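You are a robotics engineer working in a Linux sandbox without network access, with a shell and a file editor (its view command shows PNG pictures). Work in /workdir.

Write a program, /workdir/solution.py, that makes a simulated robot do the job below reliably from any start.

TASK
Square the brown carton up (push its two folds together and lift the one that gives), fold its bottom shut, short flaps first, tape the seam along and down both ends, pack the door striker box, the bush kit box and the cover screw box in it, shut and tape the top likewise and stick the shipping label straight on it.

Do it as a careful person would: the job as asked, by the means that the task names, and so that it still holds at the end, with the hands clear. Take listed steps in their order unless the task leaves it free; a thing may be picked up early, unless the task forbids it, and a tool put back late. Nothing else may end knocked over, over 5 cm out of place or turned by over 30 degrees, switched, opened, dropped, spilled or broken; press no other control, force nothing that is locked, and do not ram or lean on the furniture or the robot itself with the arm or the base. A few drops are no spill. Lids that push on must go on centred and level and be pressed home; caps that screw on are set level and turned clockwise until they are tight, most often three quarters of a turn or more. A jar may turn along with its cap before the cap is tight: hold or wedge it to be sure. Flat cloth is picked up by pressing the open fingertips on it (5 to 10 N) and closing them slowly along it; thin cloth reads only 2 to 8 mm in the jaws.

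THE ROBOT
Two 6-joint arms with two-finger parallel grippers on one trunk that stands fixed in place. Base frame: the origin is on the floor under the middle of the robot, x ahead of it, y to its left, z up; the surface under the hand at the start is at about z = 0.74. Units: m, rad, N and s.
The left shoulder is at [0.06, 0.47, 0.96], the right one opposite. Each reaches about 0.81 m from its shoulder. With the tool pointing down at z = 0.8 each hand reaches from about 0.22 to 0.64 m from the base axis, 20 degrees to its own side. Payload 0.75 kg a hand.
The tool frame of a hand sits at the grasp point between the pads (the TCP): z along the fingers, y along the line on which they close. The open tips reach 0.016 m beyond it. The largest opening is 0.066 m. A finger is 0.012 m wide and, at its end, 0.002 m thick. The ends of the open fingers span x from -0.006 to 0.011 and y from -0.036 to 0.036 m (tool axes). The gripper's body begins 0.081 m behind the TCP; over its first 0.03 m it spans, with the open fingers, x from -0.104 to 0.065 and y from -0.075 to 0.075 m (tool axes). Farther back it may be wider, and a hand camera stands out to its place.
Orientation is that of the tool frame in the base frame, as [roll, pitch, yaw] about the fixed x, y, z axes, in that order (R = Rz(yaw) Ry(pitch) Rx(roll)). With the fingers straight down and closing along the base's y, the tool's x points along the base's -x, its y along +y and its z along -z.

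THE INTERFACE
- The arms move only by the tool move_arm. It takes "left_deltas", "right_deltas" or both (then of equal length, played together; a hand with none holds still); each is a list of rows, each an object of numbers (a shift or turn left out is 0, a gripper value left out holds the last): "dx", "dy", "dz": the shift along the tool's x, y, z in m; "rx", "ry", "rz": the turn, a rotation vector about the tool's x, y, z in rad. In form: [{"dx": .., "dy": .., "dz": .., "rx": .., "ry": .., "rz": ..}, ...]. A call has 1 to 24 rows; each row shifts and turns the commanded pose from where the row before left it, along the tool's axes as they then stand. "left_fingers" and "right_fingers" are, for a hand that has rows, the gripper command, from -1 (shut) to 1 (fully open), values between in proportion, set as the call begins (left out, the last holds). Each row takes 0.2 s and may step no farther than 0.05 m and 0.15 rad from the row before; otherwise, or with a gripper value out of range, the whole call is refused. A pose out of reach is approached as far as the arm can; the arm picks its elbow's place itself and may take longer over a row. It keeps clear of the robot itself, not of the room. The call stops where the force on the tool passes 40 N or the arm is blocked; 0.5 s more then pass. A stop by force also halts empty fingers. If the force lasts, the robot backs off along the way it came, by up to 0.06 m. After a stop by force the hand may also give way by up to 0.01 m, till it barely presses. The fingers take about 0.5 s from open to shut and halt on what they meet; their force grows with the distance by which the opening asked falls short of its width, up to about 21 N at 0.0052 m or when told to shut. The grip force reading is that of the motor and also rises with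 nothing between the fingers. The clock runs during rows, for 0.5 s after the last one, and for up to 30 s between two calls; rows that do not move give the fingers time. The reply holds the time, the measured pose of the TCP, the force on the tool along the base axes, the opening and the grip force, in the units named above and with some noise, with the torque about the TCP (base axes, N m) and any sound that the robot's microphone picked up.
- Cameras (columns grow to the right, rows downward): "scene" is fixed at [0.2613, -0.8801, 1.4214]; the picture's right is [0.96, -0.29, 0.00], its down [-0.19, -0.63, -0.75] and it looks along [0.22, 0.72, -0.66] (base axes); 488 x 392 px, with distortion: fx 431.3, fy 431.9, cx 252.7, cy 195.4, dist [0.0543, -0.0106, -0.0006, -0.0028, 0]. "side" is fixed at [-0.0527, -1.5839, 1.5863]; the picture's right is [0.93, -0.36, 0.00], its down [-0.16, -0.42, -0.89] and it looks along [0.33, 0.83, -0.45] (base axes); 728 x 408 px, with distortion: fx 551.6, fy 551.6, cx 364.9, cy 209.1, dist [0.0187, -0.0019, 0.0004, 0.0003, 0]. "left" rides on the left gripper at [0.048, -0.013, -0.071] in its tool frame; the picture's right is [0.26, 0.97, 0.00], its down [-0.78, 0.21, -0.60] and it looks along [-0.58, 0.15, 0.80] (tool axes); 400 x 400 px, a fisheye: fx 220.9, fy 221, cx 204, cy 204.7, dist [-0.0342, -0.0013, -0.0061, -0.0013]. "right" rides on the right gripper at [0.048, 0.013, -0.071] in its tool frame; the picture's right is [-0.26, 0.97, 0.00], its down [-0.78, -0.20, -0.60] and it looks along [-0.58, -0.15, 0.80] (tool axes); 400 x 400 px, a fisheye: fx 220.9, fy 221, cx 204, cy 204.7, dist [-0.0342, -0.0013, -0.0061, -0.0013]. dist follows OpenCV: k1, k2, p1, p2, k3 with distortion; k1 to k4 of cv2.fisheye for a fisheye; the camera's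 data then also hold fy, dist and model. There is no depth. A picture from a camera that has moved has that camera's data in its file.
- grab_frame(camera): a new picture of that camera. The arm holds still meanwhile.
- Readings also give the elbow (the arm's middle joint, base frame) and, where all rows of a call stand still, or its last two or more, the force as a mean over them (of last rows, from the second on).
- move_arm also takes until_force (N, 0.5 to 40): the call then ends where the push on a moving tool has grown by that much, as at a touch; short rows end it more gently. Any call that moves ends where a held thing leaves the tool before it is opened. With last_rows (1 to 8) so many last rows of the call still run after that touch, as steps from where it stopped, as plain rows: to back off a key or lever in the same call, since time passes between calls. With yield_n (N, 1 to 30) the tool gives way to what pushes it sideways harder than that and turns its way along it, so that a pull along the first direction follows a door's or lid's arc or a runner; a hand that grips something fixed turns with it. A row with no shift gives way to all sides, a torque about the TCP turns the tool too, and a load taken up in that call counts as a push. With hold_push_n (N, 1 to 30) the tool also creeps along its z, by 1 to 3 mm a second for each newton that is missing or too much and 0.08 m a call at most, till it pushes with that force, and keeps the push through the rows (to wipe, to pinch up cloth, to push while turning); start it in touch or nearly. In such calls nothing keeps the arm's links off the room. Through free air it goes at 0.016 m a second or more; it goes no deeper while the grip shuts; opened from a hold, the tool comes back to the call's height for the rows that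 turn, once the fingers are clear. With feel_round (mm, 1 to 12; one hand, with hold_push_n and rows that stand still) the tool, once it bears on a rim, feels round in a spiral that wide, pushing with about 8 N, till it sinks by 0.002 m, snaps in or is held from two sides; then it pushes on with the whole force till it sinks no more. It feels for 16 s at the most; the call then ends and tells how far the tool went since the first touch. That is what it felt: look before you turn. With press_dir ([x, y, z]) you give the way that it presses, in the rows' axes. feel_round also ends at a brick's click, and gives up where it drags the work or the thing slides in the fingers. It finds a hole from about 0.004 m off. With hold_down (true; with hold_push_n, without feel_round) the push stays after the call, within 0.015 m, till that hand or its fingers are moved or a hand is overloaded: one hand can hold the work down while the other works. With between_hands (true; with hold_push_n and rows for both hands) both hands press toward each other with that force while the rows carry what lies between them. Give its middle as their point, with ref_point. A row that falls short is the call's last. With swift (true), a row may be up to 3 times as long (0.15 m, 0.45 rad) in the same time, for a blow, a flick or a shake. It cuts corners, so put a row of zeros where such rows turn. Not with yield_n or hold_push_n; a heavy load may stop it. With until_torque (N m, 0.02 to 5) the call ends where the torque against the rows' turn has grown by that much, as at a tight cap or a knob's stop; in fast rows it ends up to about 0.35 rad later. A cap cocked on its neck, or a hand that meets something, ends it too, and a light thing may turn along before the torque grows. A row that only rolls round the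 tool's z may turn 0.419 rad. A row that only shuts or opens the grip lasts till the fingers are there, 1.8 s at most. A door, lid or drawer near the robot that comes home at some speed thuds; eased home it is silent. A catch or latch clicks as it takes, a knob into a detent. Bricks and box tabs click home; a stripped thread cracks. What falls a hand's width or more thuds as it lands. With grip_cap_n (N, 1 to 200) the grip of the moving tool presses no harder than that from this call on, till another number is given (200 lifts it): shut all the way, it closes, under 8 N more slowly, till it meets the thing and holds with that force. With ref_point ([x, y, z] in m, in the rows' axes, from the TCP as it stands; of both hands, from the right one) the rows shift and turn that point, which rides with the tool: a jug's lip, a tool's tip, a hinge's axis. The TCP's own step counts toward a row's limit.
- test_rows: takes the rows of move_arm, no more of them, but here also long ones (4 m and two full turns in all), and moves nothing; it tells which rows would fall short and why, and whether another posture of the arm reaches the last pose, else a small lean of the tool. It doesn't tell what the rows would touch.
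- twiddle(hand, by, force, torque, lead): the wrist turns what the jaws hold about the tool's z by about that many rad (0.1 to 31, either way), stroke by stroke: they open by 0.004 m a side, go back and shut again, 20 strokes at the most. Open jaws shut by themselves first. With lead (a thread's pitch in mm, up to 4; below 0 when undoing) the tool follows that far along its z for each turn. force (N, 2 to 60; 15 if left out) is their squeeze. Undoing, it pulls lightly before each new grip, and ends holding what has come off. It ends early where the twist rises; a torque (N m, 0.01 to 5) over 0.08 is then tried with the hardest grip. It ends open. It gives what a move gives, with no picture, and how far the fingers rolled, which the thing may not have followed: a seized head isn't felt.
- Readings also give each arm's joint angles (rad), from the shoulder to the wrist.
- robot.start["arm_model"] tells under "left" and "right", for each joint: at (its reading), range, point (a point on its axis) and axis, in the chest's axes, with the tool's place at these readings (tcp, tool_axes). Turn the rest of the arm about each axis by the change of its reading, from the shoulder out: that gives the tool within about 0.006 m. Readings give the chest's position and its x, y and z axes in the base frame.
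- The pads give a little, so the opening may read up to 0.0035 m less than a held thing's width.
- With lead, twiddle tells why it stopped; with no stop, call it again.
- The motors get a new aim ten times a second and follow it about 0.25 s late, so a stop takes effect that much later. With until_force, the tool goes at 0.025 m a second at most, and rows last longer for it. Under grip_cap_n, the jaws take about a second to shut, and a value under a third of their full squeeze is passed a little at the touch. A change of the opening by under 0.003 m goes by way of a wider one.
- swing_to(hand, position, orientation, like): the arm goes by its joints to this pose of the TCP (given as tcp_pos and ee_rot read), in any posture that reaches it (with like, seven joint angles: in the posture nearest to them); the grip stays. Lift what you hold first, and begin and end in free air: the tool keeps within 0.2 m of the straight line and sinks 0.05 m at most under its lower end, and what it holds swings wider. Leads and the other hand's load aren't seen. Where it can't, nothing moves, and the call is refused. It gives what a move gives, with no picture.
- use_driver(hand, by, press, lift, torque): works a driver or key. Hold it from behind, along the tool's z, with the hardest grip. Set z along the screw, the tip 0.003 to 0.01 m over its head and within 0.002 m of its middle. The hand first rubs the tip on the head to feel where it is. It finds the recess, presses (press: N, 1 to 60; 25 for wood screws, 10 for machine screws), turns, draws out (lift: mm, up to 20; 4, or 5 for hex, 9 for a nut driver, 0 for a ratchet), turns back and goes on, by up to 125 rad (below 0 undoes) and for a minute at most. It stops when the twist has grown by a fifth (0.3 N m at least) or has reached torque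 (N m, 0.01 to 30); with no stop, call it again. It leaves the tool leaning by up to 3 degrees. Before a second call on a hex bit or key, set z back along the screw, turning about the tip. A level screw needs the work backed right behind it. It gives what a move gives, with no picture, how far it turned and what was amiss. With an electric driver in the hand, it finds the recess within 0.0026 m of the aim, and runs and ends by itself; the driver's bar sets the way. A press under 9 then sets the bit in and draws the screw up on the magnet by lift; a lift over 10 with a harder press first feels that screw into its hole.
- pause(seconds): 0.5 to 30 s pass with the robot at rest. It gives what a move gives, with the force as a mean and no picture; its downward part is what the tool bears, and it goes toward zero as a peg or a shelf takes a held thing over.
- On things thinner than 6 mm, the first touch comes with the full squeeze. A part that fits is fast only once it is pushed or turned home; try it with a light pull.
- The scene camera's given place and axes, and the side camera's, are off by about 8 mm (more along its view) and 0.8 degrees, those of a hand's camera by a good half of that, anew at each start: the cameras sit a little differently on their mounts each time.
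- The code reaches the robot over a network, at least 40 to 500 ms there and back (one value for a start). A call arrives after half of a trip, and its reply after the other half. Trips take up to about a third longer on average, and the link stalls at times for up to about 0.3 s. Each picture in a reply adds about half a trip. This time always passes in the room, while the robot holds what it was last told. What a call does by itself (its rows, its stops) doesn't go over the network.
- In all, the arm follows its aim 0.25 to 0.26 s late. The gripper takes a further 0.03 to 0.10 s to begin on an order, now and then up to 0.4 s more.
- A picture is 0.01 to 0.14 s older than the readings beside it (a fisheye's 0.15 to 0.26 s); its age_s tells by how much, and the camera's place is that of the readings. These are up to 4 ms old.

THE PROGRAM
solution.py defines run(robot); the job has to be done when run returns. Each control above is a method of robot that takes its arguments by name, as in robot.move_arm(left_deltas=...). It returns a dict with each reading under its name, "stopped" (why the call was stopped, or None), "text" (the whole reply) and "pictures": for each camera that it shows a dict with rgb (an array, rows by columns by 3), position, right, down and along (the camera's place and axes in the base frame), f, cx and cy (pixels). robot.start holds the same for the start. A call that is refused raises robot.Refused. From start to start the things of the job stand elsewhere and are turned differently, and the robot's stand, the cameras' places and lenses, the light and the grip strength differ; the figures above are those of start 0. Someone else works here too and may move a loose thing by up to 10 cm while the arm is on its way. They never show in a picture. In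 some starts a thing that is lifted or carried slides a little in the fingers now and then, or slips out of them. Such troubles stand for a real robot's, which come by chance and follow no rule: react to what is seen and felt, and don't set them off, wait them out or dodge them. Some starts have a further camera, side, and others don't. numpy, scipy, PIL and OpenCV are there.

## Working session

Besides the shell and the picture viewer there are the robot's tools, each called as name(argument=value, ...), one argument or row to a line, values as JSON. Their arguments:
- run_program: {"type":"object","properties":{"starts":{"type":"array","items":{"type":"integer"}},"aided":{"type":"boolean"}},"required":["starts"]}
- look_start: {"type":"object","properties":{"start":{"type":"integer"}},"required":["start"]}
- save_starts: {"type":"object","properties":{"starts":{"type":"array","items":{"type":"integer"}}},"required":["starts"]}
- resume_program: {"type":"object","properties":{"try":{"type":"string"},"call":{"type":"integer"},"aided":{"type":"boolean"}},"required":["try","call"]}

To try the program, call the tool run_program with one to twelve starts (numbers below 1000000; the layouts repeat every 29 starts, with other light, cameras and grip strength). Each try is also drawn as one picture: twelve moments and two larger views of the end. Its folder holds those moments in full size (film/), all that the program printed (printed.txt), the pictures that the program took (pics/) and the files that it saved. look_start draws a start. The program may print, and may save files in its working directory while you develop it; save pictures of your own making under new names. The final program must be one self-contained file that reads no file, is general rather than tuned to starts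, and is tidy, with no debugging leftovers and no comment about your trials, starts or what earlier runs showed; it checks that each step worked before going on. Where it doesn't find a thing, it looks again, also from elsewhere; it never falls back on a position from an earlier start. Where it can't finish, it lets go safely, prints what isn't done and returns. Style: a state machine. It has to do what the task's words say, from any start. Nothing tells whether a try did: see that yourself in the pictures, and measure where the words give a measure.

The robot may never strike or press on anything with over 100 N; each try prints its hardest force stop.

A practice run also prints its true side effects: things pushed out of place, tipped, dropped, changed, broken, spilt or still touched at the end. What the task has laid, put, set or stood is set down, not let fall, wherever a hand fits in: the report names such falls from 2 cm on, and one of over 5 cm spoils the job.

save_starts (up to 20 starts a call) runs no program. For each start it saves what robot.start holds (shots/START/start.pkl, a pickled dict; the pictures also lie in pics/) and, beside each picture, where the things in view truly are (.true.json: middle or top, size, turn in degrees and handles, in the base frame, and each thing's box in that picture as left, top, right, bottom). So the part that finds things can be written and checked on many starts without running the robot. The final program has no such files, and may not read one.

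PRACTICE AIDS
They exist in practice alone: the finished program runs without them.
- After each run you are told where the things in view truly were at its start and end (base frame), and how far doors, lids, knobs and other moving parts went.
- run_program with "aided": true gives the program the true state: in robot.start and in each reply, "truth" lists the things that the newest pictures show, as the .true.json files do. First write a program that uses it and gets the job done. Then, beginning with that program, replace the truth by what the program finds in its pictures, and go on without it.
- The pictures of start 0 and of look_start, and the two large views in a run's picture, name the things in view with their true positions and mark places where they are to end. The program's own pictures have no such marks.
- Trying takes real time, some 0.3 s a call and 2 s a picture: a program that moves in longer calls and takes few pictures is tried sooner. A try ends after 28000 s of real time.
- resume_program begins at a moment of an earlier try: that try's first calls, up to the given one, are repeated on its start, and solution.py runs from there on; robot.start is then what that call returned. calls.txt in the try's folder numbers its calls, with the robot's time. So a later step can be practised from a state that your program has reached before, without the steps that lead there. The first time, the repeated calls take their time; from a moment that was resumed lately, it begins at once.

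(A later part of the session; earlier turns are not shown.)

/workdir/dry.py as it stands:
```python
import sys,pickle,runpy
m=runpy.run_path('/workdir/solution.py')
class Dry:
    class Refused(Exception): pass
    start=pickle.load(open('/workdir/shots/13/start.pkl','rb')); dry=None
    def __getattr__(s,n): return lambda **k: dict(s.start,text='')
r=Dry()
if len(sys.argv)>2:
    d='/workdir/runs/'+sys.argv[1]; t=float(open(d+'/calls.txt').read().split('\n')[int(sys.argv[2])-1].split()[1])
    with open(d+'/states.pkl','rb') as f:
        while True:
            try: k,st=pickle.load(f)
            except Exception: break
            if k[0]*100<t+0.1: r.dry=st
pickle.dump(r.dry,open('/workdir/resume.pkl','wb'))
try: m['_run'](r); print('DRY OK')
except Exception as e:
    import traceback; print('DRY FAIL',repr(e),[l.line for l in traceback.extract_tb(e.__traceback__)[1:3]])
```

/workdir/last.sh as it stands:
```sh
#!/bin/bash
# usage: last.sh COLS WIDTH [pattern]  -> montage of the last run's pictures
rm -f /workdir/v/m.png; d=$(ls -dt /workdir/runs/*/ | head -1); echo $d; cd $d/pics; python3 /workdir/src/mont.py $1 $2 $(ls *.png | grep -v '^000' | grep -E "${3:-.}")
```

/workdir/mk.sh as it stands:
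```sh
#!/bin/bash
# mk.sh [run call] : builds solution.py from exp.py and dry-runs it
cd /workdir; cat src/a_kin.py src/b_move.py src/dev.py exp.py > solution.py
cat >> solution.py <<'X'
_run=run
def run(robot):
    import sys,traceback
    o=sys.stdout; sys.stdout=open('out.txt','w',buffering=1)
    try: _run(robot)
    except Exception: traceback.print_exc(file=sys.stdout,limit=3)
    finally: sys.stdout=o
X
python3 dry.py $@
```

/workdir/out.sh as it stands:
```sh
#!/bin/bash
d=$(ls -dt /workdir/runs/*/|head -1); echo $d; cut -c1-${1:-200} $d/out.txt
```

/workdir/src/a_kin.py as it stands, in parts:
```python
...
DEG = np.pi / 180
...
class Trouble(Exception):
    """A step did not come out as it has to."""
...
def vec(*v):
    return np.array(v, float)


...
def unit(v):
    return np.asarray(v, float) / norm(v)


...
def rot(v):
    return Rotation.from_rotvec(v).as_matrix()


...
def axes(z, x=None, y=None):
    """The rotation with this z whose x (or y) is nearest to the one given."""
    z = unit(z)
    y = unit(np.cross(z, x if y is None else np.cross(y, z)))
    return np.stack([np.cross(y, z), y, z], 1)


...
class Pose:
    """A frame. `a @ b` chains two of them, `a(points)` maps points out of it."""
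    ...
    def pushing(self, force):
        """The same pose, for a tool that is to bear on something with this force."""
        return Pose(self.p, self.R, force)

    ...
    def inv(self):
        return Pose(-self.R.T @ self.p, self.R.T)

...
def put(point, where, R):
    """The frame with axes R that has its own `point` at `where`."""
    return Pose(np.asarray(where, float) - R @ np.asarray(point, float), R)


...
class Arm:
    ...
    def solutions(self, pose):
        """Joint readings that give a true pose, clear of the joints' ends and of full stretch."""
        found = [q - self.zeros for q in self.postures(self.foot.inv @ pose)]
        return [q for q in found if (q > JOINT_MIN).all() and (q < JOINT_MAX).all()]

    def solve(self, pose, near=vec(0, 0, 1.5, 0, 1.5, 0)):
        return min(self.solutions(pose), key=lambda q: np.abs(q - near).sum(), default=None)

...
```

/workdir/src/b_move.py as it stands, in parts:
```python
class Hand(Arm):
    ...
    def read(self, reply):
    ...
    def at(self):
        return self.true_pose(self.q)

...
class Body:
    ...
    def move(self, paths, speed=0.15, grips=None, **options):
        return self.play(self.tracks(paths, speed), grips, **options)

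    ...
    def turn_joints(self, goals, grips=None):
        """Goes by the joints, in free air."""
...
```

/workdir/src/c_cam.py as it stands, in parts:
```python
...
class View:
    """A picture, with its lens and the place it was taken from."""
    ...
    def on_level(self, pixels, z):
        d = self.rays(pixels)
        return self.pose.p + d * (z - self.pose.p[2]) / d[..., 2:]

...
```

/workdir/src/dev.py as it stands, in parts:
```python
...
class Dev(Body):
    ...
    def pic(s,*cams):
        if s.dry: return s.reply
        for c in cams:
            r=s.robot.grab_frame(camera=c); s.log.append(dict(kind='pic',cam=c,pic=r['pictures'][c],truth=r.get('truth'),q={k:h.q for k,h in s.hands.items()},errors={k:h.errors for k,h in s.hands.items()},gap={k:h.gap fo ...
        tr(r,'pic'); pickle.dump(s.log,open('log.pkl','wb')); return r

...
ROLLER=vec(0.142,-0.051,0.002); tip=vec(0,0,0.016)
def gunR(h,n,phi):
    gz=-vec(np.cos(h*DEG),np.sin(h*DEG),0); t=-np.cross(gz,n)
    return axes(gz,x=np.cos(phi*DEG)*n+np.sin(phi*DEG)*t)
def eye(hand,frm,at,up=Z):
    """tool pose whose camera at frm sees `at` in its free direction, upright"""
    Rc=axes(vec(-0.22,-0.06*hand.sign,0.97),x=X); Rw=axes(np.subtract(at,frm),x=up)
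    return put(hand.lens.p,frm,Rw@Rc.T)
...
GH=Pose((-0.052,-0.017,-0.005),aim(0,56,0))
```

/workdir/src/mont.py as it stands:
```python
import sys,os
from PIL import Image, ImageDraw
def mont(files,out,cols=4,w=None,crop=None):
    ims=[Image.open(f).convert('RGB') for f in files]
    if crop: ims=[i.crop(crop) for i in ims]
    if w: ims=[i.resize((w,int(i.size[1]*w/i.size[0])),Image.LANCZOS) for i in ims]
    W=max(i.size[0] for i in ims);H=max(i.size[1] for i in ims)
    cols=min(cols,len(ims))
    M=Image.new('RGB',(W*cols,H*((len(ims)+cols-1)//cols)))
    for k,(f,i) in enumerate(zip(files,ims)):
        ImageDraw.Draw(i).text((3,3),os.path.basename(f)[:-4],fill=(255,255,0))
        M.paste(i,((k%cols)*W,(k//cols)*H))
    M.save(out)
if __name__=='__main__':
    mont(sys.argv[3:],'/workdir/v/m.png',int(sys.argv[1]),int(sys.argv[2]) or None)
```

View /workdir/v/m.png

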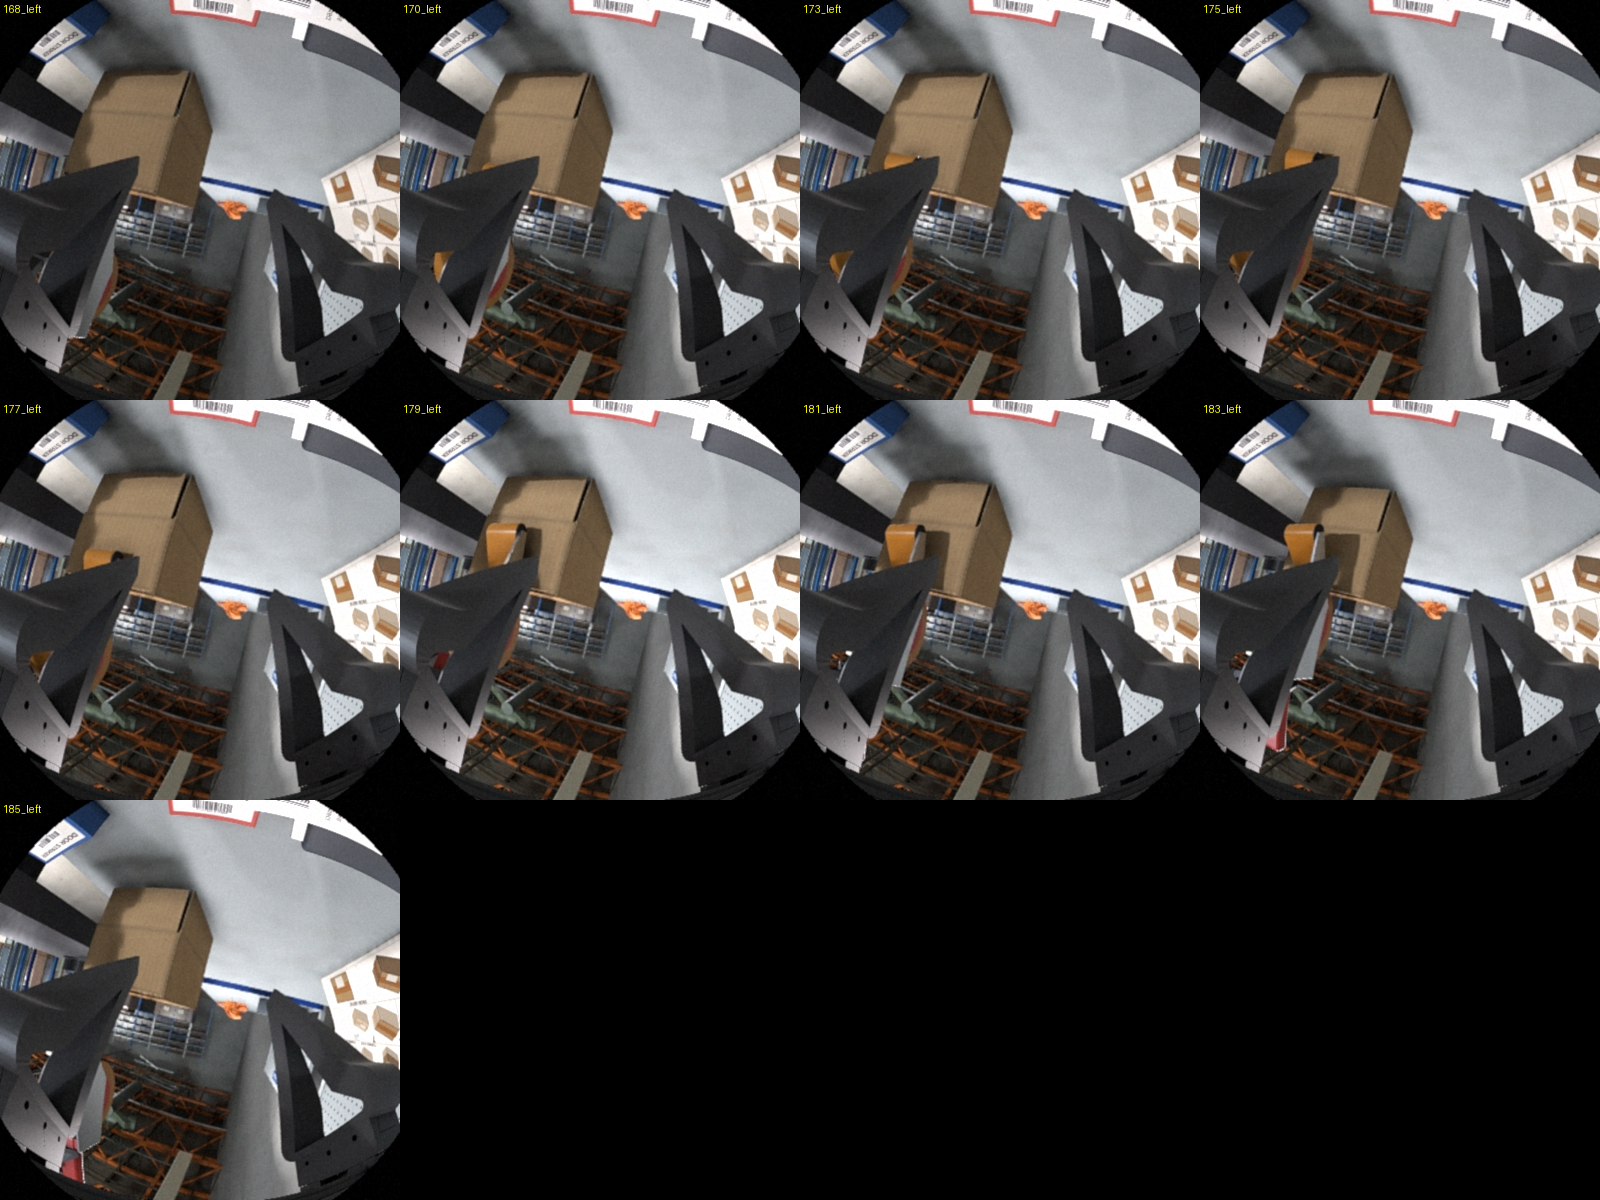

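```bash
cd /workdir; sed -n 125,136p runs/052_start13/calls.txt | cut -c1-150; cut -c1-160 runs/052_start13/out.txt | tail -22
cat > exp.py <<'X'
def run(robot):
    b=Dev(robot,13); L,R=b.left,b.right
    T=Pose((0.375,-0.1735,0.9185))
    def P(y,z,psi,f=(0,0,0)): return (T@put(ROLLER,(-0.003,y,z),gunR(0,-Z,psi))@GH).pushing(T.R@vec(*f))
    def rep(a): print('     ',a,(T.inv((R.at@GH.inv)(ROLLER))*1e3).round(1))
    b.turn_joints({L:L.solve(eye(L,(0.53,0.06,0.93),(0.375,-0.04,0.885),-Z),L.goal)})
    b.move({R:P(0.198,0.0115,0)},0.04); b.pic('left')
    for a,psi in ((30,-5),(55,-15),(70,-20),(80,-20),(86,-20),(92,-20)):
        a*=DEG
        b.move({R:P(0.1134+0.085*np.cos(a)+0.0115*np.sin(a),-0.085*np.sin(a)+0.0115*np.cos(a),psi)},0.04); rep(a/DEG); b.pic('left')
    b.move({R:P(0.17,-0.06,-10)},0.04); b.pic('left')
X
./mk.sh 052_start13 130 | tail -3
```

```text
125 286.2 s move_arm
126 286.3 s grab_frame
127 287.5 s move_arm
128 289.6 s move_arm
129 291.2 s move_arm
130 295.2 s move_arm
131 295.3 s grab_frame
132 297.1 s move_arm
133 297.2 s grab_frame
134 298.4 s move_arm
135 298.5 s grab_frame
136 299.8 s move_arm
r 295.2 r32 [ 0.386 -0.037  1.124] e [ 6. -2. -0.] [-0.  0.  0.] F [-3. -9.  1.] g21.8 ['heard: rip, rip, rip']
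      end [ 5.4 97.  11.3]
   T pic carton [0.3, -0.169, 0.866] y-89 t90 bbf=90.3 fbf=90.3 lbf=90 lw=87.4 rbf=90 gun [0.385, -0.073, 1.08] y-88 t91
r 297.1 r36 [ 0.387 -0.009  1.124] e [ 7. -2. -2.] [-0.  1.  0.] F [-1.  0. -3.] g21.8 ['heard: rip']
      0 [  4.6 125.3   9.3]
   T pic carton [0.301, -0.169, 0.866] y-89 t90 bbf=90.3 fbf=90.3 ftf=1 lbf=90 lw=87.4 gun [0.387, -0.045, 1.078] y-89 t90
r 298.4 r39 [ 0.387 -0.009  1.107] e [ 7. -0. -8.] [-1.  1. -0.] F [ 5. 13. -1.] g21.8 
      -0.005 [  3.7 125.4 -12.6]
   T pic carton [0.3, -0.172, 0.866] y-89 t90 bbf=90.3 fbf=90.3 lbf=90 lw=87.4 rbf=90 gun [0.386, -0.044, 1.056] y-90 t90
r 299.8 r42 [ 0.387 -0.009  1.092] e [ 5. -2.  0.] [-0.  0.  0.] F [ 3. 10.  3.] g21.8 ['heard: snap']
      -0.02 [  4.  125.6 -19.4]
   T pic carton [0.301, -0.173, 0.866] y-89 t90 bbf=90.2 fbf=90.3 lbf=90 lw=87.4 rbf=90 gun [0.386, -0.045, 1.049] y-88 t90
r 301.2 r44 [ 0.387 -0.009  1.077] e [ 7. -3. 15.] [ 0. -1.  1.] F [2. 4. 6.] g21.8 
      -0.035 [ 10.  126.4 -20.2]
   T pic carton [0.301, -0.173, 0.866] y-89 t90 bbf=90.2 fbf=90.3 lbf=90 lw=87.4 rbf=90 gun [0.387, -0.046, 1.049] y-89 t90
r 302.5 r47 [ 0.387 -0.009  1.062] e [ 8. -5. 30.] [ 1. -2.  1.] F [ 3.  7. 14.] g21.8 
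      -0.05 [ 15.9 127.9 -21.1]
   T pic carton [0.3, -0.173, 0.866] y-89 t90 bbf=90.2 fbf=90.3 lbf=90 lw=87.4 rbf=90 gun [0.388, -0.047, 1.049] y-90 t89
r 304.9 r52 [ 0.386 -0.054  1.065] e [13. -7. 35.] [ 2. -3. -0.] F [ 3.  3. 15.] g21.8 
   T pic carton [0.298, -0.17, 0.869] y-89 t90 bbf=90.2 btf=-1.9 fbf=90.3 lbf=90 lw=87.4 rbf=90 gun [0.39, -0.081, 1.049] y-123 t88
r 307.6 r57 [ 0.385 -0.104  1.054] e [10. -3. 26.] [ 4. -2. -1.] F [3. 5. 8.] g23.8 
   T pic carton [0.286, -0.146, 0.884] y-89 t90 bbf=90.2 fbf=90.4 lbf=90 lw=87.4 rbf=90 rw=87.4 gun [0.383, -0.104, 1.025] y104 t85
DRY FAIL TypeError("unsupported operand type(s) for -: 'NoneType' and 'float'") ['b.turn_joints({L:L.solve(eye(L,(0.53,0.06,0.93),(0.375,-0.04,0.885),-Z),L.goal)})', 'poses = [hand.read_pose(hand.goal + (q - hand.goal) * s) for s in np.linspace(0, 1, 9)]']
```

```bash
cd /workdir; cat >> src/dev.py <<'X'
def eyeq(hand,frm,at):
    d=unit(np.subtract(at,frm)); best=[]
    for k in range(12):
        up=rot(d*k*np.pi/6)@axes(d,x=-Z-0.01*X)[:,0]
        for q in hand.solutions(eye(hand,frm,at,up)): best.append((np.abs(q-hand.goal).sum()*0.3+min(k,12-k),tuple(q)))
    if not best: raise Trouble('no eye')
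    return np.array(min(best)[1])
X
sed -i 's/L.solve(eye(L,(0.53,0.06,0.93),(0.375,-0.04,0.885),-Z),L.goal)/eyeq(L,(0.49,0.08,0.95),(0.375,-0.04,0.885))/' exp.py; ./mk.sh 052_start13 130 | tail -12
```

```text
r [0.379 0.015 1.052] [ 1.29  0.68  0.89 -0.98  1.46 -1.92]
      55.0 [ -3.  171.6 -63. ]
r [0.379 0.014 1.036] [ 1.29  0.72  0.87 -1.    1.5  -1.97]
      70.0 [ -3.  153.3 -75.9]
r [0.379 0.    1.031] [ 1.28  0.66  1.   -1.    1.46 -1.91]
      80.0 [ -3.  139.5 -81.7]
r [ 0.379 -0.008  1.028] [ 1.28  0.63  1.07 -1.01  1.43 -1.89]
      86.0 [ -3.  130.8 -84. ]
r [ 0.379 -0.017  1.027] [ 1.27  0.59  1.14 -1.01  1.41 -1.86]
      92.0 [ -3.  121.9 -85.3]
r [ 0.379 -0.003  1.055] [ 1.27  0.56  1.08 -0.97  1.36 -1.8 ]
DRY OK
```

resume_program(
  try="052_start13",
  call=130,
  aided=true,
)

```text
start 13: the program ran to its end; ended at 309 s after 17 calls; force stops 0; side effects: sp gun is still touched; picture: runs/055_start13/film.png
truly, at the start (base frame, m): brown carton middle [0.44, -0.125, 0.742], turned -90.0 degrees; door striker box middle [0.323, 0.072, 0.761], turned -169.0 degrees; brown carton inside top [0.395, -0.125, 0.818], turned -90.0 degrees; bush kit box middle [0.507, 0.082, 0.758], turned -10.0 degrees; cover screw box middle [0.472, 0.201, 0.755], turned -42.0 degrees; shipping label middle [0.588, 0.13, 0.815], turned -90.0 degrees; brown carton left bottom flap middle [0.355, -0.09, 0.748], turned to 0.0 degrees (shut 90.0, open 0.0); brown carton front bottom flap middle [0.351, -0.125, 0.742], turned to 0.0 degrees (shut 90.0, open 0.0); brown carton left wall middle [0.44, -0.09, 0.748], turned to 2.0 degrees (shut 90.0, open 0.0); brown carton back bottom flap middle [0.351, -0.275, 0.751], turned to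 0.0 degrees (shut 90.0, open 0.0); brown carton back wall middle [0.44, -0.275, 0.751], turned to 178.0 degrees (shut 90.0, open 0.0); brown carton right bottom flap middle [0.355, -0.31, 0.744], turned to -0.0 degrees (shut 90.0, open 0.0); brown carton left top flap middle [0.525, -0.09, 0.748], turned to 0.0 degrees (shut 90.0, open 0.0); brown carton right wall middle [0.44, -0.31, 0.744], turned to 2.0 degrees (shut 90.0, open 0.0); brown carton front top flap middle [0.529, -0.125, 0.742], turned to 0.0 degrees (shut 90.0, open 0.0); brown carton back top flap middle [0.529, -0.275, 0.751], turned to 0.0 degrees (shut 90.0, open 0.0)
truly, at the end (base frame, m): brown carton middle [0.301, -0.232, 0.866], turned -86.0 degrees; door striker box middle [0.323, 0.072, 0.761], turned -169.0 degrees; brown carton inside top [0.377, -0.226, 0.911], turned -86.0 degrees; bush kit box middle [0.507, 0.082, 0.758], turned -10.0 degrees; cover screw box middle [0.472, 0.201, 0.755], turned -42.0 degrees; shipping label middle [0.588, 0.13, 0.815], turned -90.0 degrees; red tape gun middle [0.376, -0.03, 0.999], turned -88.0 degrees; brown carton left wall middle [0.37, -0.118, 0.866], turned to 87.4 degrees (shut 90.0, open 0.0); brown carton left bottom flap middle [0.371, -0.156, 0.913], turned to 90.0 degrees (shut 90.0, open 0.0); brown carton left top flap middle [0.37, -0.118, 0.782], turned to 0.0 degrees (shut 90.0, open 0.0); brown carton back bottom flap middle [0.416, -0.23, 0.917], turned to 90.2 degrees (shut 90.0, open 0.0); brown carton front bottom flap middle [0.339, -0.229, 0.917], turned to 90.3 degrees (shut 90.0, open 0.0); brown carton back wall middle [0.454, -0.228, 0.866], turned to 92.6 degrees (shut 90.0, open 0.0); label feeder middle [0.621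, 0.13, 0.777], turned -90.0 degrees; brown carton back top flap middle [0.454, -0.228, 0.778], turned to -0.2 degrees (shut 90.0, open 0.0); brown carton right bottom flap middle [0.384, -0.303, 0.913], turned to 90.0 degrees (shut 90.0, open 0.0)
truly, parts that move: brown carton left bottom flap turns from 90 (shut) to 0 (open) degrees: 0 at the start, 0 to 90 on the way, 90 at the end; brown carton front bottom flap turns from 90 (shut) to 0 (open) degrees: 0 at the start, 0 to 90.3 on the way, 90.3 at the end; brown carton left wall turns from 90 (shut) to 0 (open) degrees: 2 at the start, 2 to 87.4 on the way, 87.4 at the end; brown carton back bottom flap turns from 90 (shut) to 0 (open) degrees: 0 at the start, 0 to 90.3 on the way, 90.2 at the end; brown carton back wall turns from 90 (shut) to 0 (open) degrees: 178 at the start, 92.6 to 178 on the way, 92.6 at the end; brown carton right bottom flap turns from 90 (shut) to 0 (open) degrees: -0 at the start, -0 to 90 on the way, 90 at the end; brown carton left top flap turns from 90 (shut) to 0 (open) degrees: 0 at the start, 0 to 0 on the way, 0 at the end; brown carton right wall turns from 90 (shut) to 0 (open) degrees: 2 at the start, 2 to 87.4 on the way, 87.4 at the end
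```

```bash
cd /workdir; ./out.sh 130; ./last.sh 4 330 left
```

```text
/workdir/runs/055_start13/
l 297.1 r3 [0.42  0.021 0.954] e [-1.  1.  2.] [-0.  0.  0.] F [-8.  4. -0.] g65.9 
r 299.1 r5 [ 0.379 -0.01   1.124] e [ 6. -0. -7.] [-0.  1. -0.] F [ 4. 11. -2.] g21.8 ['heard: rip']
   T pic carton [0.3, -0.165, 0.866] y-90 t90 bbf=90.3 fbf=90.3 ftf=1 lbf=90 lw=87.4 gun [0.378, -0.028, 1.064] y-76 t90
r 301.1 r9 [0.379 0.002 1.082] e [ 6. -4. -5.] [-0.  1. -0.] F [-1. -5. -4.] g21.8 
      29.999999999999996 [  0.2 187.9 -37.3]
   T pic carton [0.3, -0.165, 0.866] y-90 t90 bbf=90.3 fbf=90.3 ftf=1 lbf=90 lw=87.4 gun [0.379, -0.024, 1.027] y-86 t90
r 302.9 r12 [0.379 0.015 1.052] e [ 5. -2. -3.] [0. 1. 0.] F [-3. -8. -6.] g21.8 
      55.0 [ -0.4 170.9 -66. ]
   T pic carton [0.3, -0.169, 0.866] y-90 t90 bbf=90.3 fbf=90.3 ftf=1 lbf=90 lw=87.4 gun [0.378, -0.016, 1.002] y-87 t90
r 304.1 r14 [0.379 0.014 1.036] e [ 6. -3. -3.] [ 0.  1. -0.] F [ -2. -10.  -5.] g21.8 
      70.0 [ -1.  151.  -79.1]
   T pic carton [0.301, -0.191, 0.866] y-88 t90 bbf=90.2 fbf=90.3 ftf=1 lbf=90 lw=87.4 gun [0.378, -0.023, 0.99] y-89 t90
r 305.3 r17 [0.379 0.    1.031] e [ 4. -1. -9.] [-0.  1. -0.] F [ 3. 11. -3.] g21.8 ['heard: snap']
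      80.0 [ -3.3 136.9 -89.8]
   T pic carton [0.301, -0.213, 0.866] y-87 t90 bbf=90.2 fbf=90.3 ftf=1 lbf=90 lw=87.4 gun [0.376, -0.035, 0.979] y-89 t90
r 306.4 r19 [ 0.379 -0.008  1.028] e [ 3. -0. -7.] [-0.  1.  0.] F [ 3. 11. -2.] g21.8 
      86.0 [ -3.  129.2 -90.9]
   T pic carton [0.3, -0.221, 0.866] y-86 t90 bbf=90.2 fbf=90.3 ftf=1 lbf=90 lw=87.4 gun [0.376, -0.043, 0.978] y-89 t90
r 307.6 r21 [ 0.379 -0.017  1.027] e [ 3. -1. -7.] [-0.  1.  0.] F [ 2. 10. -3.] g21.8 
      92.0 [ -3.7 120.4 -92.3]
   T pic carton [0.301, -0.231, 0.866] y-86 t90 bbf=90.2 fbf=90.3 ftf=1 lbf=90 lw=87.4 gun [0.375, -0.052, 0.976] y-89 t90
r 309.2 r24 [ 0.379 -0.003  1.055] e [ 4. -1. -9.] [-1.  1. -0.] F [ 0.  3. -7.] g21.8 
   T pic carton [0.301, -0.232, 0.866] y-86 t90 bbf=90.2 fbf=90.3 ftf=1 lbf=90 lw=87.4 gun [0.376, -0.03, 0.999] y-88 t90
/workdir/runs/055_start13/
```

View /workdir/v/m.png

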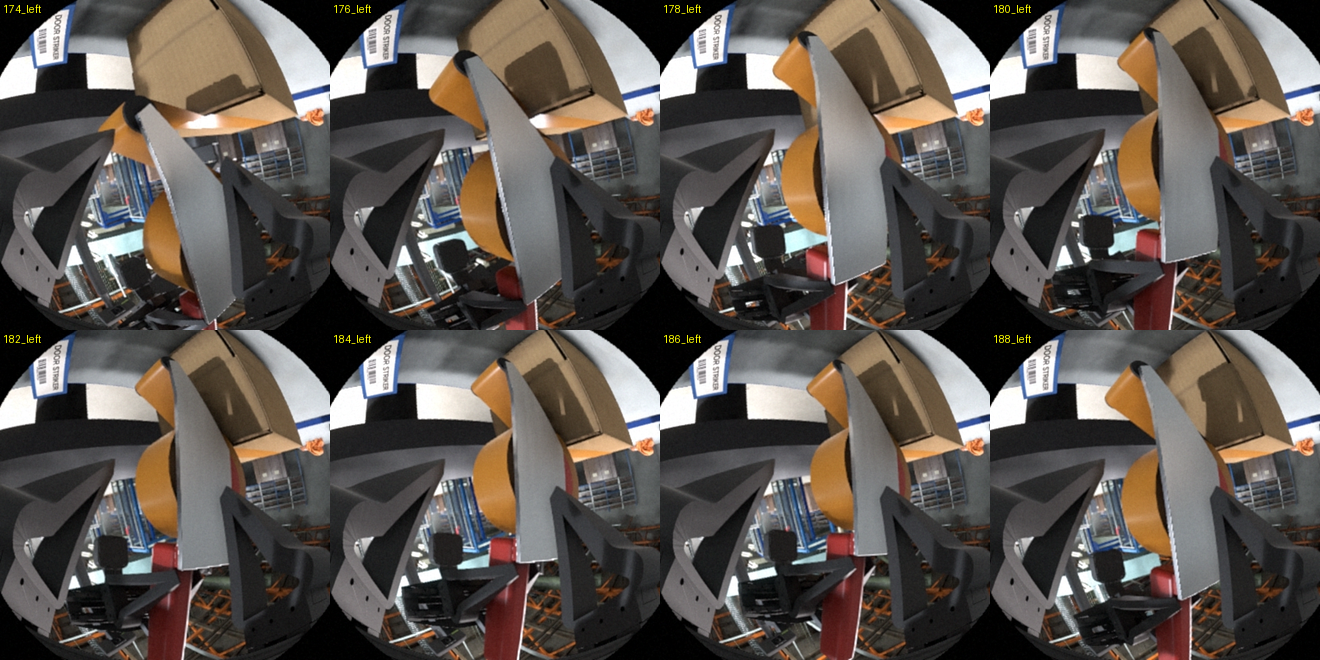

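```bash
cd /workdir; tail -2 runs/055_start13/calls.txt
cat > exp.py <<'X'
def run(robot):
    b=Dev(robot,13); L,R=b.left,b.right
    b.move({R:[R.aim+vec(-0.03,0.03,0.0),R.aim+vec(-0.03,0.0,0.12),R.aim+vec(0,-0.2,0.16)]},0.06); b.pic('left')
    b.turn_joints({L:eyeq(L,(0.43,0.0,0.93),(0.375,-0.11,0.88))}); b.pic('left','scene','side')
X
./mk.sh 055_start13 188 | tail -1
```

```text
146 309.2 s move_arm
147 309.3 s grab_frameTraceback (most recent call last):
  File "/workdir/dry.py", line 9, in <module>
    d='/workdir/runs/'+sys.argv[1]; t=float(open(d+'/calls.txt').read().split('\n')[int(sys.argv[2])-1].split()[1])
                                            ~~~~~~~~~~~~~~~~~~~~~~~~~~~~~~~~~~~~~~~^^^^^^^^^^^^^^^^^^^^
IndexError: list index out of range
```

```bash
cd /workdir; ./mk.sh 055_start13 146 | tail -1
```

```text
DRY OK
```

resume_program(
  try="055_start13",
  call=146,
  aided=true,
)

```text
start 13: the program ran to its end; ended at 320 s after 7 calls; force stops 0; side effects: sp gun is still touched; picture: runs/056_start13/film.png
truly, at the start (base frame, m): brown carton middle [0.44, -0.125, 0.742], turned -90.0 degrees; door striker box middle [0.323, 0.072, 0.761], turned -169.0 degrees; brown carton inside top [0.395, -0.125, 0.818], turned -90.0 degrees; bush kit box middle [0.507, 0.082, 0.758], turned -10.0 degrees; cover screw box middle [0.472, 0.201, 0.755], turned -42.0 degrees; shipping label middle [0.588, 0.13, 0.815], turned -90.0 degrees; brown carton left bottom flap middle [0.355, -0.09, 0.748], turned to 0.0 degrees (shut 90.0, open 0.0); brown carton front bottom flap middle [0.351, -0.125, 0.742], turned to 0.0 degrees (shut 90.0, open 0.0); brown carton left wall middle [0.44, -0.09, 0.748], turned to 2.0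 degrees (shut 90.0, open 0.0); brown carton back bottom flap middle [0.351, -0.275, 0.751], turned to 0.0 degrees (shut 90.0, open 0.0); brown carton back wall middle [0.44, -0.275, 0.751], turned to 178.0 degrees (shut 90.0, open 0.0); brown carton right bottom flap middle [0.355, -0.31, 0.744], turned to -0.0 degrees (shut 90.0, open 0.0); brown carton left top flap middle [0.525, -0.09, 0.748], turned to 0.0 degrees (shut 90.0, open 0.0); brown carton right wall middle [0.44, -0.31, 0.744], turned to 2.0 degrees (shut 90.0, open 0.0); brown carton front top flap middle [0.529, -0.125, 0.742], turned to 0.0 degrees (shut 90.0, open 0.0); brown carton back top flap middle [0.529, -0.275, 0.751], turned to 0.0 degrees (shut 90.0, open 0.0)
truly, at the end (base frame, m): brown carton middle [0.301, -0.232, 0.866], turned -86.0 degrees; door striker box middle [0.323, 0.072, 0.761], turned -169.0 degrees; brown carton inside top [0.377, -0.226, 0.911], turned -86.0 degrees; bush kit box middle [0.507, 0.082, 0.758], turned -10.0 degrees; cover screw box middle [0.472, 0.201, 0.755], turned -42.0 degrees; shipping label middle [0.588, 0.13, 0.815], turned -90.0 degrees; brown carton left bottom flap middle [0.371, -0.156, 0.913], turned to 90.0 degrees (shut 90.0, open 0.0); red tape gun middle [0.375, -0.228, 1.164], turned -87.0 degrees; brown carton left wall middle [0.37, -0.118, 0.866], turned to 87.4 degrees (shut 90.0, open 0.0); brown carton back bottom flap middle [0.416, -0.23, 0.917], turned to 90.2 degrees (shut 90.0, open 0.0); brown carton front bottom flap middle [0.339, -0.229, 0.917], turned to 90.3 degrees (shut 90.0, open 0.0); brown carton left top flap middle [0.37, -0.118, 0.782], turned to 0.0 degrees (shut 90.0, open 0.0); brown carton back wall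 middle [0.454, -0.228, 0.866], turned to 92.6 degrees (shut 90.0, open 0.0); brown carton right bottom flap middle [0.384, -0.303, 0.913], turned to 90.0 degrees (shut 90.0, open 0.0); brown carton back top flap middle [0.454, -0.228, 0.778], turned to -0.2 degrees (shut 90.0, open 0.0); brown carton front top flap middle [0.301, -0.232, 0.778], turned to 1.0 degrees (shut 90.0, open 0.0)
truly, parts that move: brown carton left bottom flap turns from 90 (shut) to 0 (open) degrees: 0 at the start, 0 to 90 on the way, 90 at the end; brown carton front bottom flap turns from 90 (shut) to 0 (open) degrees: 0 at the start, 0 to 90.3 on the way, 90.3 at the end; brown carton left wall turns from 90 (shut) to 0 (open) degrees: 2 at the start, 2 to 87.4 on the way, 87.4 at the end; brown carton back bottom flap turns from 90 (shut) to 0 (open) degrees: 0 at the start, 0 to 90.3 on the way, 90.2 at the end; brown carton back wall turns from 90 (shut) to 0 (open) degrees: 178 at the start, 92.6 to 178 on the way, 92.6 at the end; brown carton right bottom flap turns from 90 (shut) to 0 (open) degrees: -0 at the start, -0 to 90 on the way, 90 at the end; brown carton left top flap turns from 90 (shut) to 0 (open) degrees: 0 at the start, 0 to 0 on the way, 0 at the end; brown carton right wall turns from 90 (shut) to 0 (open) degrees: 2 at the start, 2 to 2 on the way, 2 at the end
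```

```bash
cd /workdir; ./out.sh 130; ./last.sh 4 400 
```

```text
/workdir/runs/056_start13/
r 314.6 r6 [ 0.379 -0.203  1.215] e [-12. 101. -24.] [-0.  1.  0.] F [ 3.  8. -1.] g21.8 
r 317.0 r10 [ 0.379 -0.203  1.215] e [ 3.  1. -2.] [0. 1. 0.] F [ 2.  5. -1.] g21.8 
   T pic carton [0.301, -0.232, 0.866] y-86 t90 bbf=90.2 fbf=90.3 lbf=90 lw=87.4 rbf=90 gun [0.375, -0.228, 1.164] y-87 t90
l 319.0 r13 [ 0.398 -0.086  0.932] e [-2.  1.  3.] [-0. -0. -1.] F [-8.  7. -0.] g65.9 
   T pic carton [0.301, -0.232, 0.866] y-86 t90 bbf=90.2 fbf=90.3 ftf=1 lbf=90 lw=87.4 rbf=90 gun [0.375, -0.228, 1.164] y-87 t90
/workdir/runs/056_start13/
```

View /workdir/v/m.png

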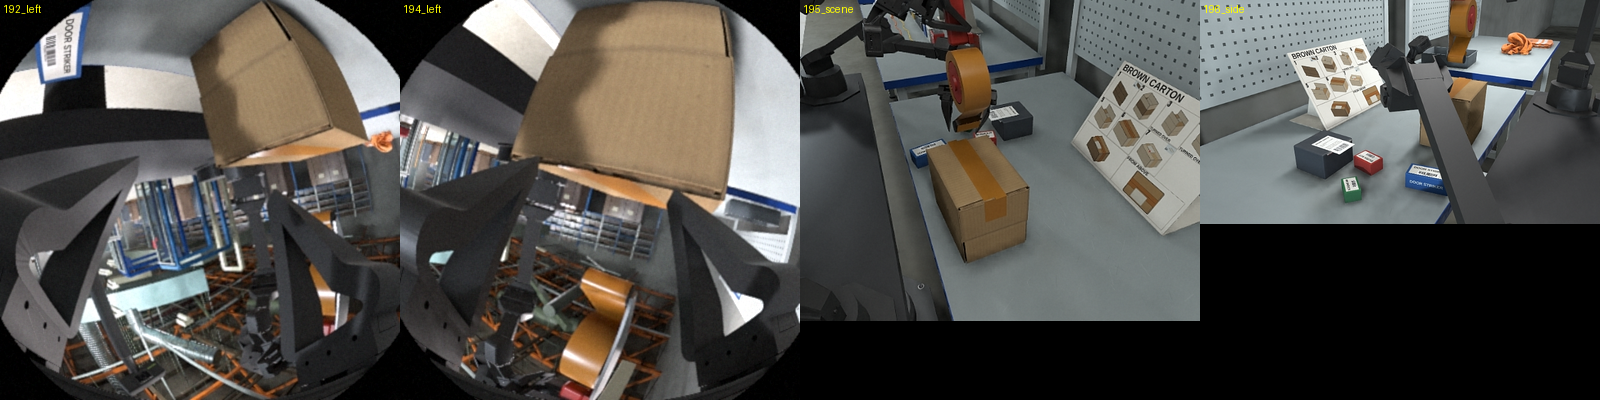

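```bash
cd /workdir
cat > /tmp/a.py <<'X'
exec(open('/workdir/src/lab.py').read())
s=pickle.load(open('/workdir/shots/0/start.pkl','rb'))
am=s['arm_model']['right']
print([ (j['range']) for j in (am['joints'] if 'joints' in am else am)])
v=View(s['pictures']['side'])
for px,z in (((115,252),0.83),((103,358),0.83),((303,311),0.83),((247,150),0.83),((120,155),0.83),((480,407),0.74),((700,363),0.74),((420,157),.74)):
    print(px,v.on_level(px,z).round(3))
for k in range(29):
    s=pickle.load(open(f'/workdir/shots/{k}/start.pkl','rb'))
    print(k,s['chest position'],list(s['pictures']),np.round(s['pictures']['scene']['position'],2),s['pictures']['scene']['rgb'].shape,round(s['pictures']['scene']['f']),s['left_tcp_pos'],s['right_tcp_pos'])
X
python3 /tmp/a.py
```

```text
Traceback (most recent call last):
  File "/tmp/a.py", line 4, in <module>
    print([ (j['range']) for j in (am['joints'] if 'joints' in am else am)])
             ~^^^^^^^^^
TypeError: string indices must be integers, not 'str'
```

```bash
cd /workdir; sed -i "s/^print(\[ (j.*/print(str(am)[:900])/" /tmp/a.py; python3 /tmp/a.py
```

```text
{'at': [0.31538, 0.10123, 0.0, 1.63729, -0.00087, 1.42332, 0.31381], 'range': [[-3.05433, 3.05433], [-1.81514, 1.22173], [0.0, 0.0], [0.03491, 3.10669], [-3.05433, 3.05433], [-1.8326, 2.19911], [-3.05433, 3.05433]], 'point': [[0.06, -0.47, -0.0481], [0.06, -0.47, 0.0], [0.06, -0.47, 0.0], [0.1451, -0.4422, 0.2924], [0.3326, -0.3811, 0.2591], [0.4263, -0.3505, 0.2424], [0.4244, -0.3512, 0.1377]], 'axis': [[0.0, 0.0, 1.0], [-0.3101, 0.9507, 0.0], [0.0, 0.0, 0.0], [-0.3101, 0.9507, 0.0], [0.9374, 0.3058, -0.1669], [-0.3103, 0.9506, -0.0009], [-0.0189, -0.0071, -0.9998]], 'slides': [False, False, False, False, False, False, False], 'tcp': [0.4226, -0.3519, 0.0427], 'tool_axes':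 [[-0.9998, -0.0008, 0.0181], [-0.0009, 1.0, -0.0071], [-0.0181, -0.0071, -0.9998]]}
(115, 252) [-0.21  -0.178  0.83 ]
(103, 358) [-0.227 -0.605  0.83 ]
(303, 311) [ 0.182 -0.604  0.83 ]
(247, 150) [0.255 0.457 0.83 ]
(120, 155) [-0.201  0.576  0.83 ]
(480, 407) [ 0.454 -0.916  0.74 ]
(700, 363) [ 0.969 -0.98   0.74 ]
(420, 157) [0.953 0.352 0.74 ]
0 [-0.0, -0.0001, 0.96] ['scene', 'right', 'left', 'side'] [ 0.26 -0.88  1.42] (392, 488, 3) 431 [0.3407, 0.0947, 0.9934] [0.4225, -0.3519, 1.0027]
1 [0.0001, -0.0001, 0.96] ['scene', 'right', 'left', 'side'] [ 0.23 -0.75  1.5 ] (392, 488, 3) 444 [0.278, 0.0805, 1.0634] [0.3154, -0.159, 1.0496]
2 [-0.0, -0.0, 0.9601] ['scene', 'right', 'left', 'side'] [0.37 0.47 1.52] (392, 488, 3) 399 [0.2852, 0.0485, 1.0514] [0.3583, -0.2717, 1.039]
3 [-0.0001, 0.0001, 0.9601] ['scene', 'right', 'left', 'side'] [ 0.38 -0.79  1.48] (392, 488, 3) 376 [0.3317, 0.1216, 0.9938] [0.3958, -0.253, 1.0444]
4 [0.0, -0.0, 0.9598] ['scene', 'right', 'left', 'side'] [0.24 0.59 1.64] (392, 488, 3) 455 [0.2618, 0.1243, 1.0716] [0.282, -0.0592, 1.0473]
5 [0.0001, 0.0001, 0.9599] ['scene', 'right', 'left', 'side'] [0.44 0.61 1.39] (392, 488, 3) 436 [0.3403, 0.0935, 1.0183] [0.3887, -0.2821, 1.0123]
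6 [0.0, -0.0001, 0.9599] ['scene', 'right', 'left', 'side'] [ 0.35 -0.67  1.59] (392, 488, 3) 447 [0.3162, 0.159, 1.0228] [0.3306, -0.1227, 0.9902]
7 [-0.0001, -0.0001, 0.9598] ['scene', 'right', 'left', 'side'] [ 0.44 -0.68  1.52] (392, 488, 3) 426 [0.3586, 0.216, 1.0262] [0.3432, -0.0791, 0.9904]
8 [-0.0, -0.0, 0.9599] ['scene', 'right', 'left', 'side'] [ 0.26 -0.66  1.37] (392, 488, 3) 424 [0.4076, 0.2828, 1.0267] [0.3393, -0.0954, 1.0296]
9 [0.0, 0.0001, 0.96] ['scene', 'right', 'left', 'side'] [ 0.27 -1.07  1.6 ] (392, 488, 3) 529 [0.2725, 0.0975, 1.0695] [0.307, -0.1752, 1.0544]
10 [0.0001, 0.0002, 0.96] ['scene', 'right', 'left', 'side'] [-0.08  0.72  1.74] (392, 488, 3) 388 [0.4239, 0.7619, 0.9932] [0.3076, -0.1745, 1.0728]
11 [-0.0, 0.0, 0.9601] ['scene', 'right', 'left', 'side'] [ 0.17 -0.83  1.88] (392, 488, 3) 529 [0.3697, 0.195, 1.0235] [0.2838, -0.0472, 1.0382]
12 [-0.0001, 0.0002, 0.9601] ['scene', 'right', 'left', 'side'] [-0.18  0.53  1.59] (392, 488, 3) 320 [0.3677, 0.6628, 1.0467] [0.4344, -0.3313, 0.9821]
13 [-0.0, -0.0001, 0.96] ['scene', 'right', 'left', 'side'] [ 0.22 -0.8   1.4 ] (392, 488, 3) 403 [0.2666, 0.1149, 1.0754] [0.3259, -0.1364, 1.0496]
14 [0.0, 0.0002, 0.96] ['scene', 'right', 'left', 'side'] [-0.12 -0.9   2.21] (392, 488, 3) 529 [0.2659, 0.1159, 1.0675] [0.362, -0.2084, 1.0539]
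15 [-0.0001, 0.0001, 0.96] ['scene', 'right', 'left', 'side'] [-0.12  0.52  1.9 ] (392, 488, 3) 529 [0.3351, 0.1104, 1.016] [0.3977, -0.2907, 1.0085]
16 [0.0001, 0.0, 0.9599] ['scene', 'right', 'left', 'side'] [0.25 1.31 2.19] (392, 488, 3) 529 [0.3813, 0.6342, 0.9584] [0.3505, -0.2924, 1.0738]
17 [-0.0, 0.0, 0.9599] ['scene', 'right', 'left', 'side'] [ 0.38 -0.67  1.54] (392, 488, 3) 447 [0.3063, 0.1783, 1.0664] [0.2752, -0.0871, 1.0679]
18 [-0.0, -0.0002, 0.9601] ['scene', 'right', 'left', 'side'] [ 0.2  -0.66  1.44] (392, 488, 3) 479 [0.3397, 0.2447, 1.0505] [0.3349, -0.1097, 0.9925]
19 [0.0, 0.0002, 0.96] ['scene', 'right', 'left', 'side'] [0.5  0.7  1.32] (392, 488, 3) 471 [0.3758, 0.1812, 0.9834] [0.3281, -0.128, 0.9822]
20 [-0.0, 0.0, 0.96] ['scene', 'right', 'left', 'side'] [ 0.14 -0.49  1.54] (392, 488, 3) 474 [0.343, 0.2388, 1.0303] [0.2814, -0.0637, 1.0655]
21 [0.0002, -0.0, 0.9601] ['scene', 'right', 'left', 'side'] [ 0.2  -0.74  1.86] (392, 488, 3) 529 [0.3374, 0.1045, 1.0457] [0.3722, -0.1889, 1.0208]
22 [0.0001, -0.0, 0.9598] ['scene', 'right', 'left', 'side'] [ 0.19 -0.77  1.63] (392, 488, 3) 479 [0.2785, 0.078, 1.0673] [0.3554, -0.2201, 1.0701]
23 [0.0, -0.0002, 0.9601] ['scene', 'right', 'left', 'side'] [ 0.35 -0.67  1.53] (392, 488, 3) 492 [0.3267, 0.1362, 1.0544] [0.2766, -0.0819, 1.0491]
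24 [-0.0001, 0.0, 0.96] ['scene', 'right', 'left', 'side'] [0.2  0.58 1.34] (392, 488, 3) 527 [0.2805, 0.0716, 1.0428] [0.3591, -0.2118, 0.9847]
25 [-0.0001, -0.0001, 0.9602] ['scene', 'right', 'left', 'side'] [0.49 0.53 1.58] (392, 488, 3) 404 [0.325, 0.1385, 0.9915] [0.3275, -0.1315, 1.0068]
26 [-0.0001, 0.0001, 0.9603] ['scene', 'right', 'left', 'side'] [ 0.25 -0.73  1.5 ] (392, 488, 3) 404 [0.3339, 0.1154, 1.0026] [0.3089, -0.172, 1.0585]
27 [0.0, -0.0, 0.9601] ['scene', 'right', 'left', 'side'] [0.27 0.53 1.39] (392, 488, 3) 432 [0.2884, 0.0247, 1.0707] [0.4586, -0.3838, 0.9869]
28 [-0.0, -0.0, 0.9599] ['scene', 'right', 'left', 'side'] [ 0.17 -0.77  1.42] (392, 488, 3) 518 [0.378, 0.1779, 0.9961] [0.3196, -0.1504, 1.0517]
```

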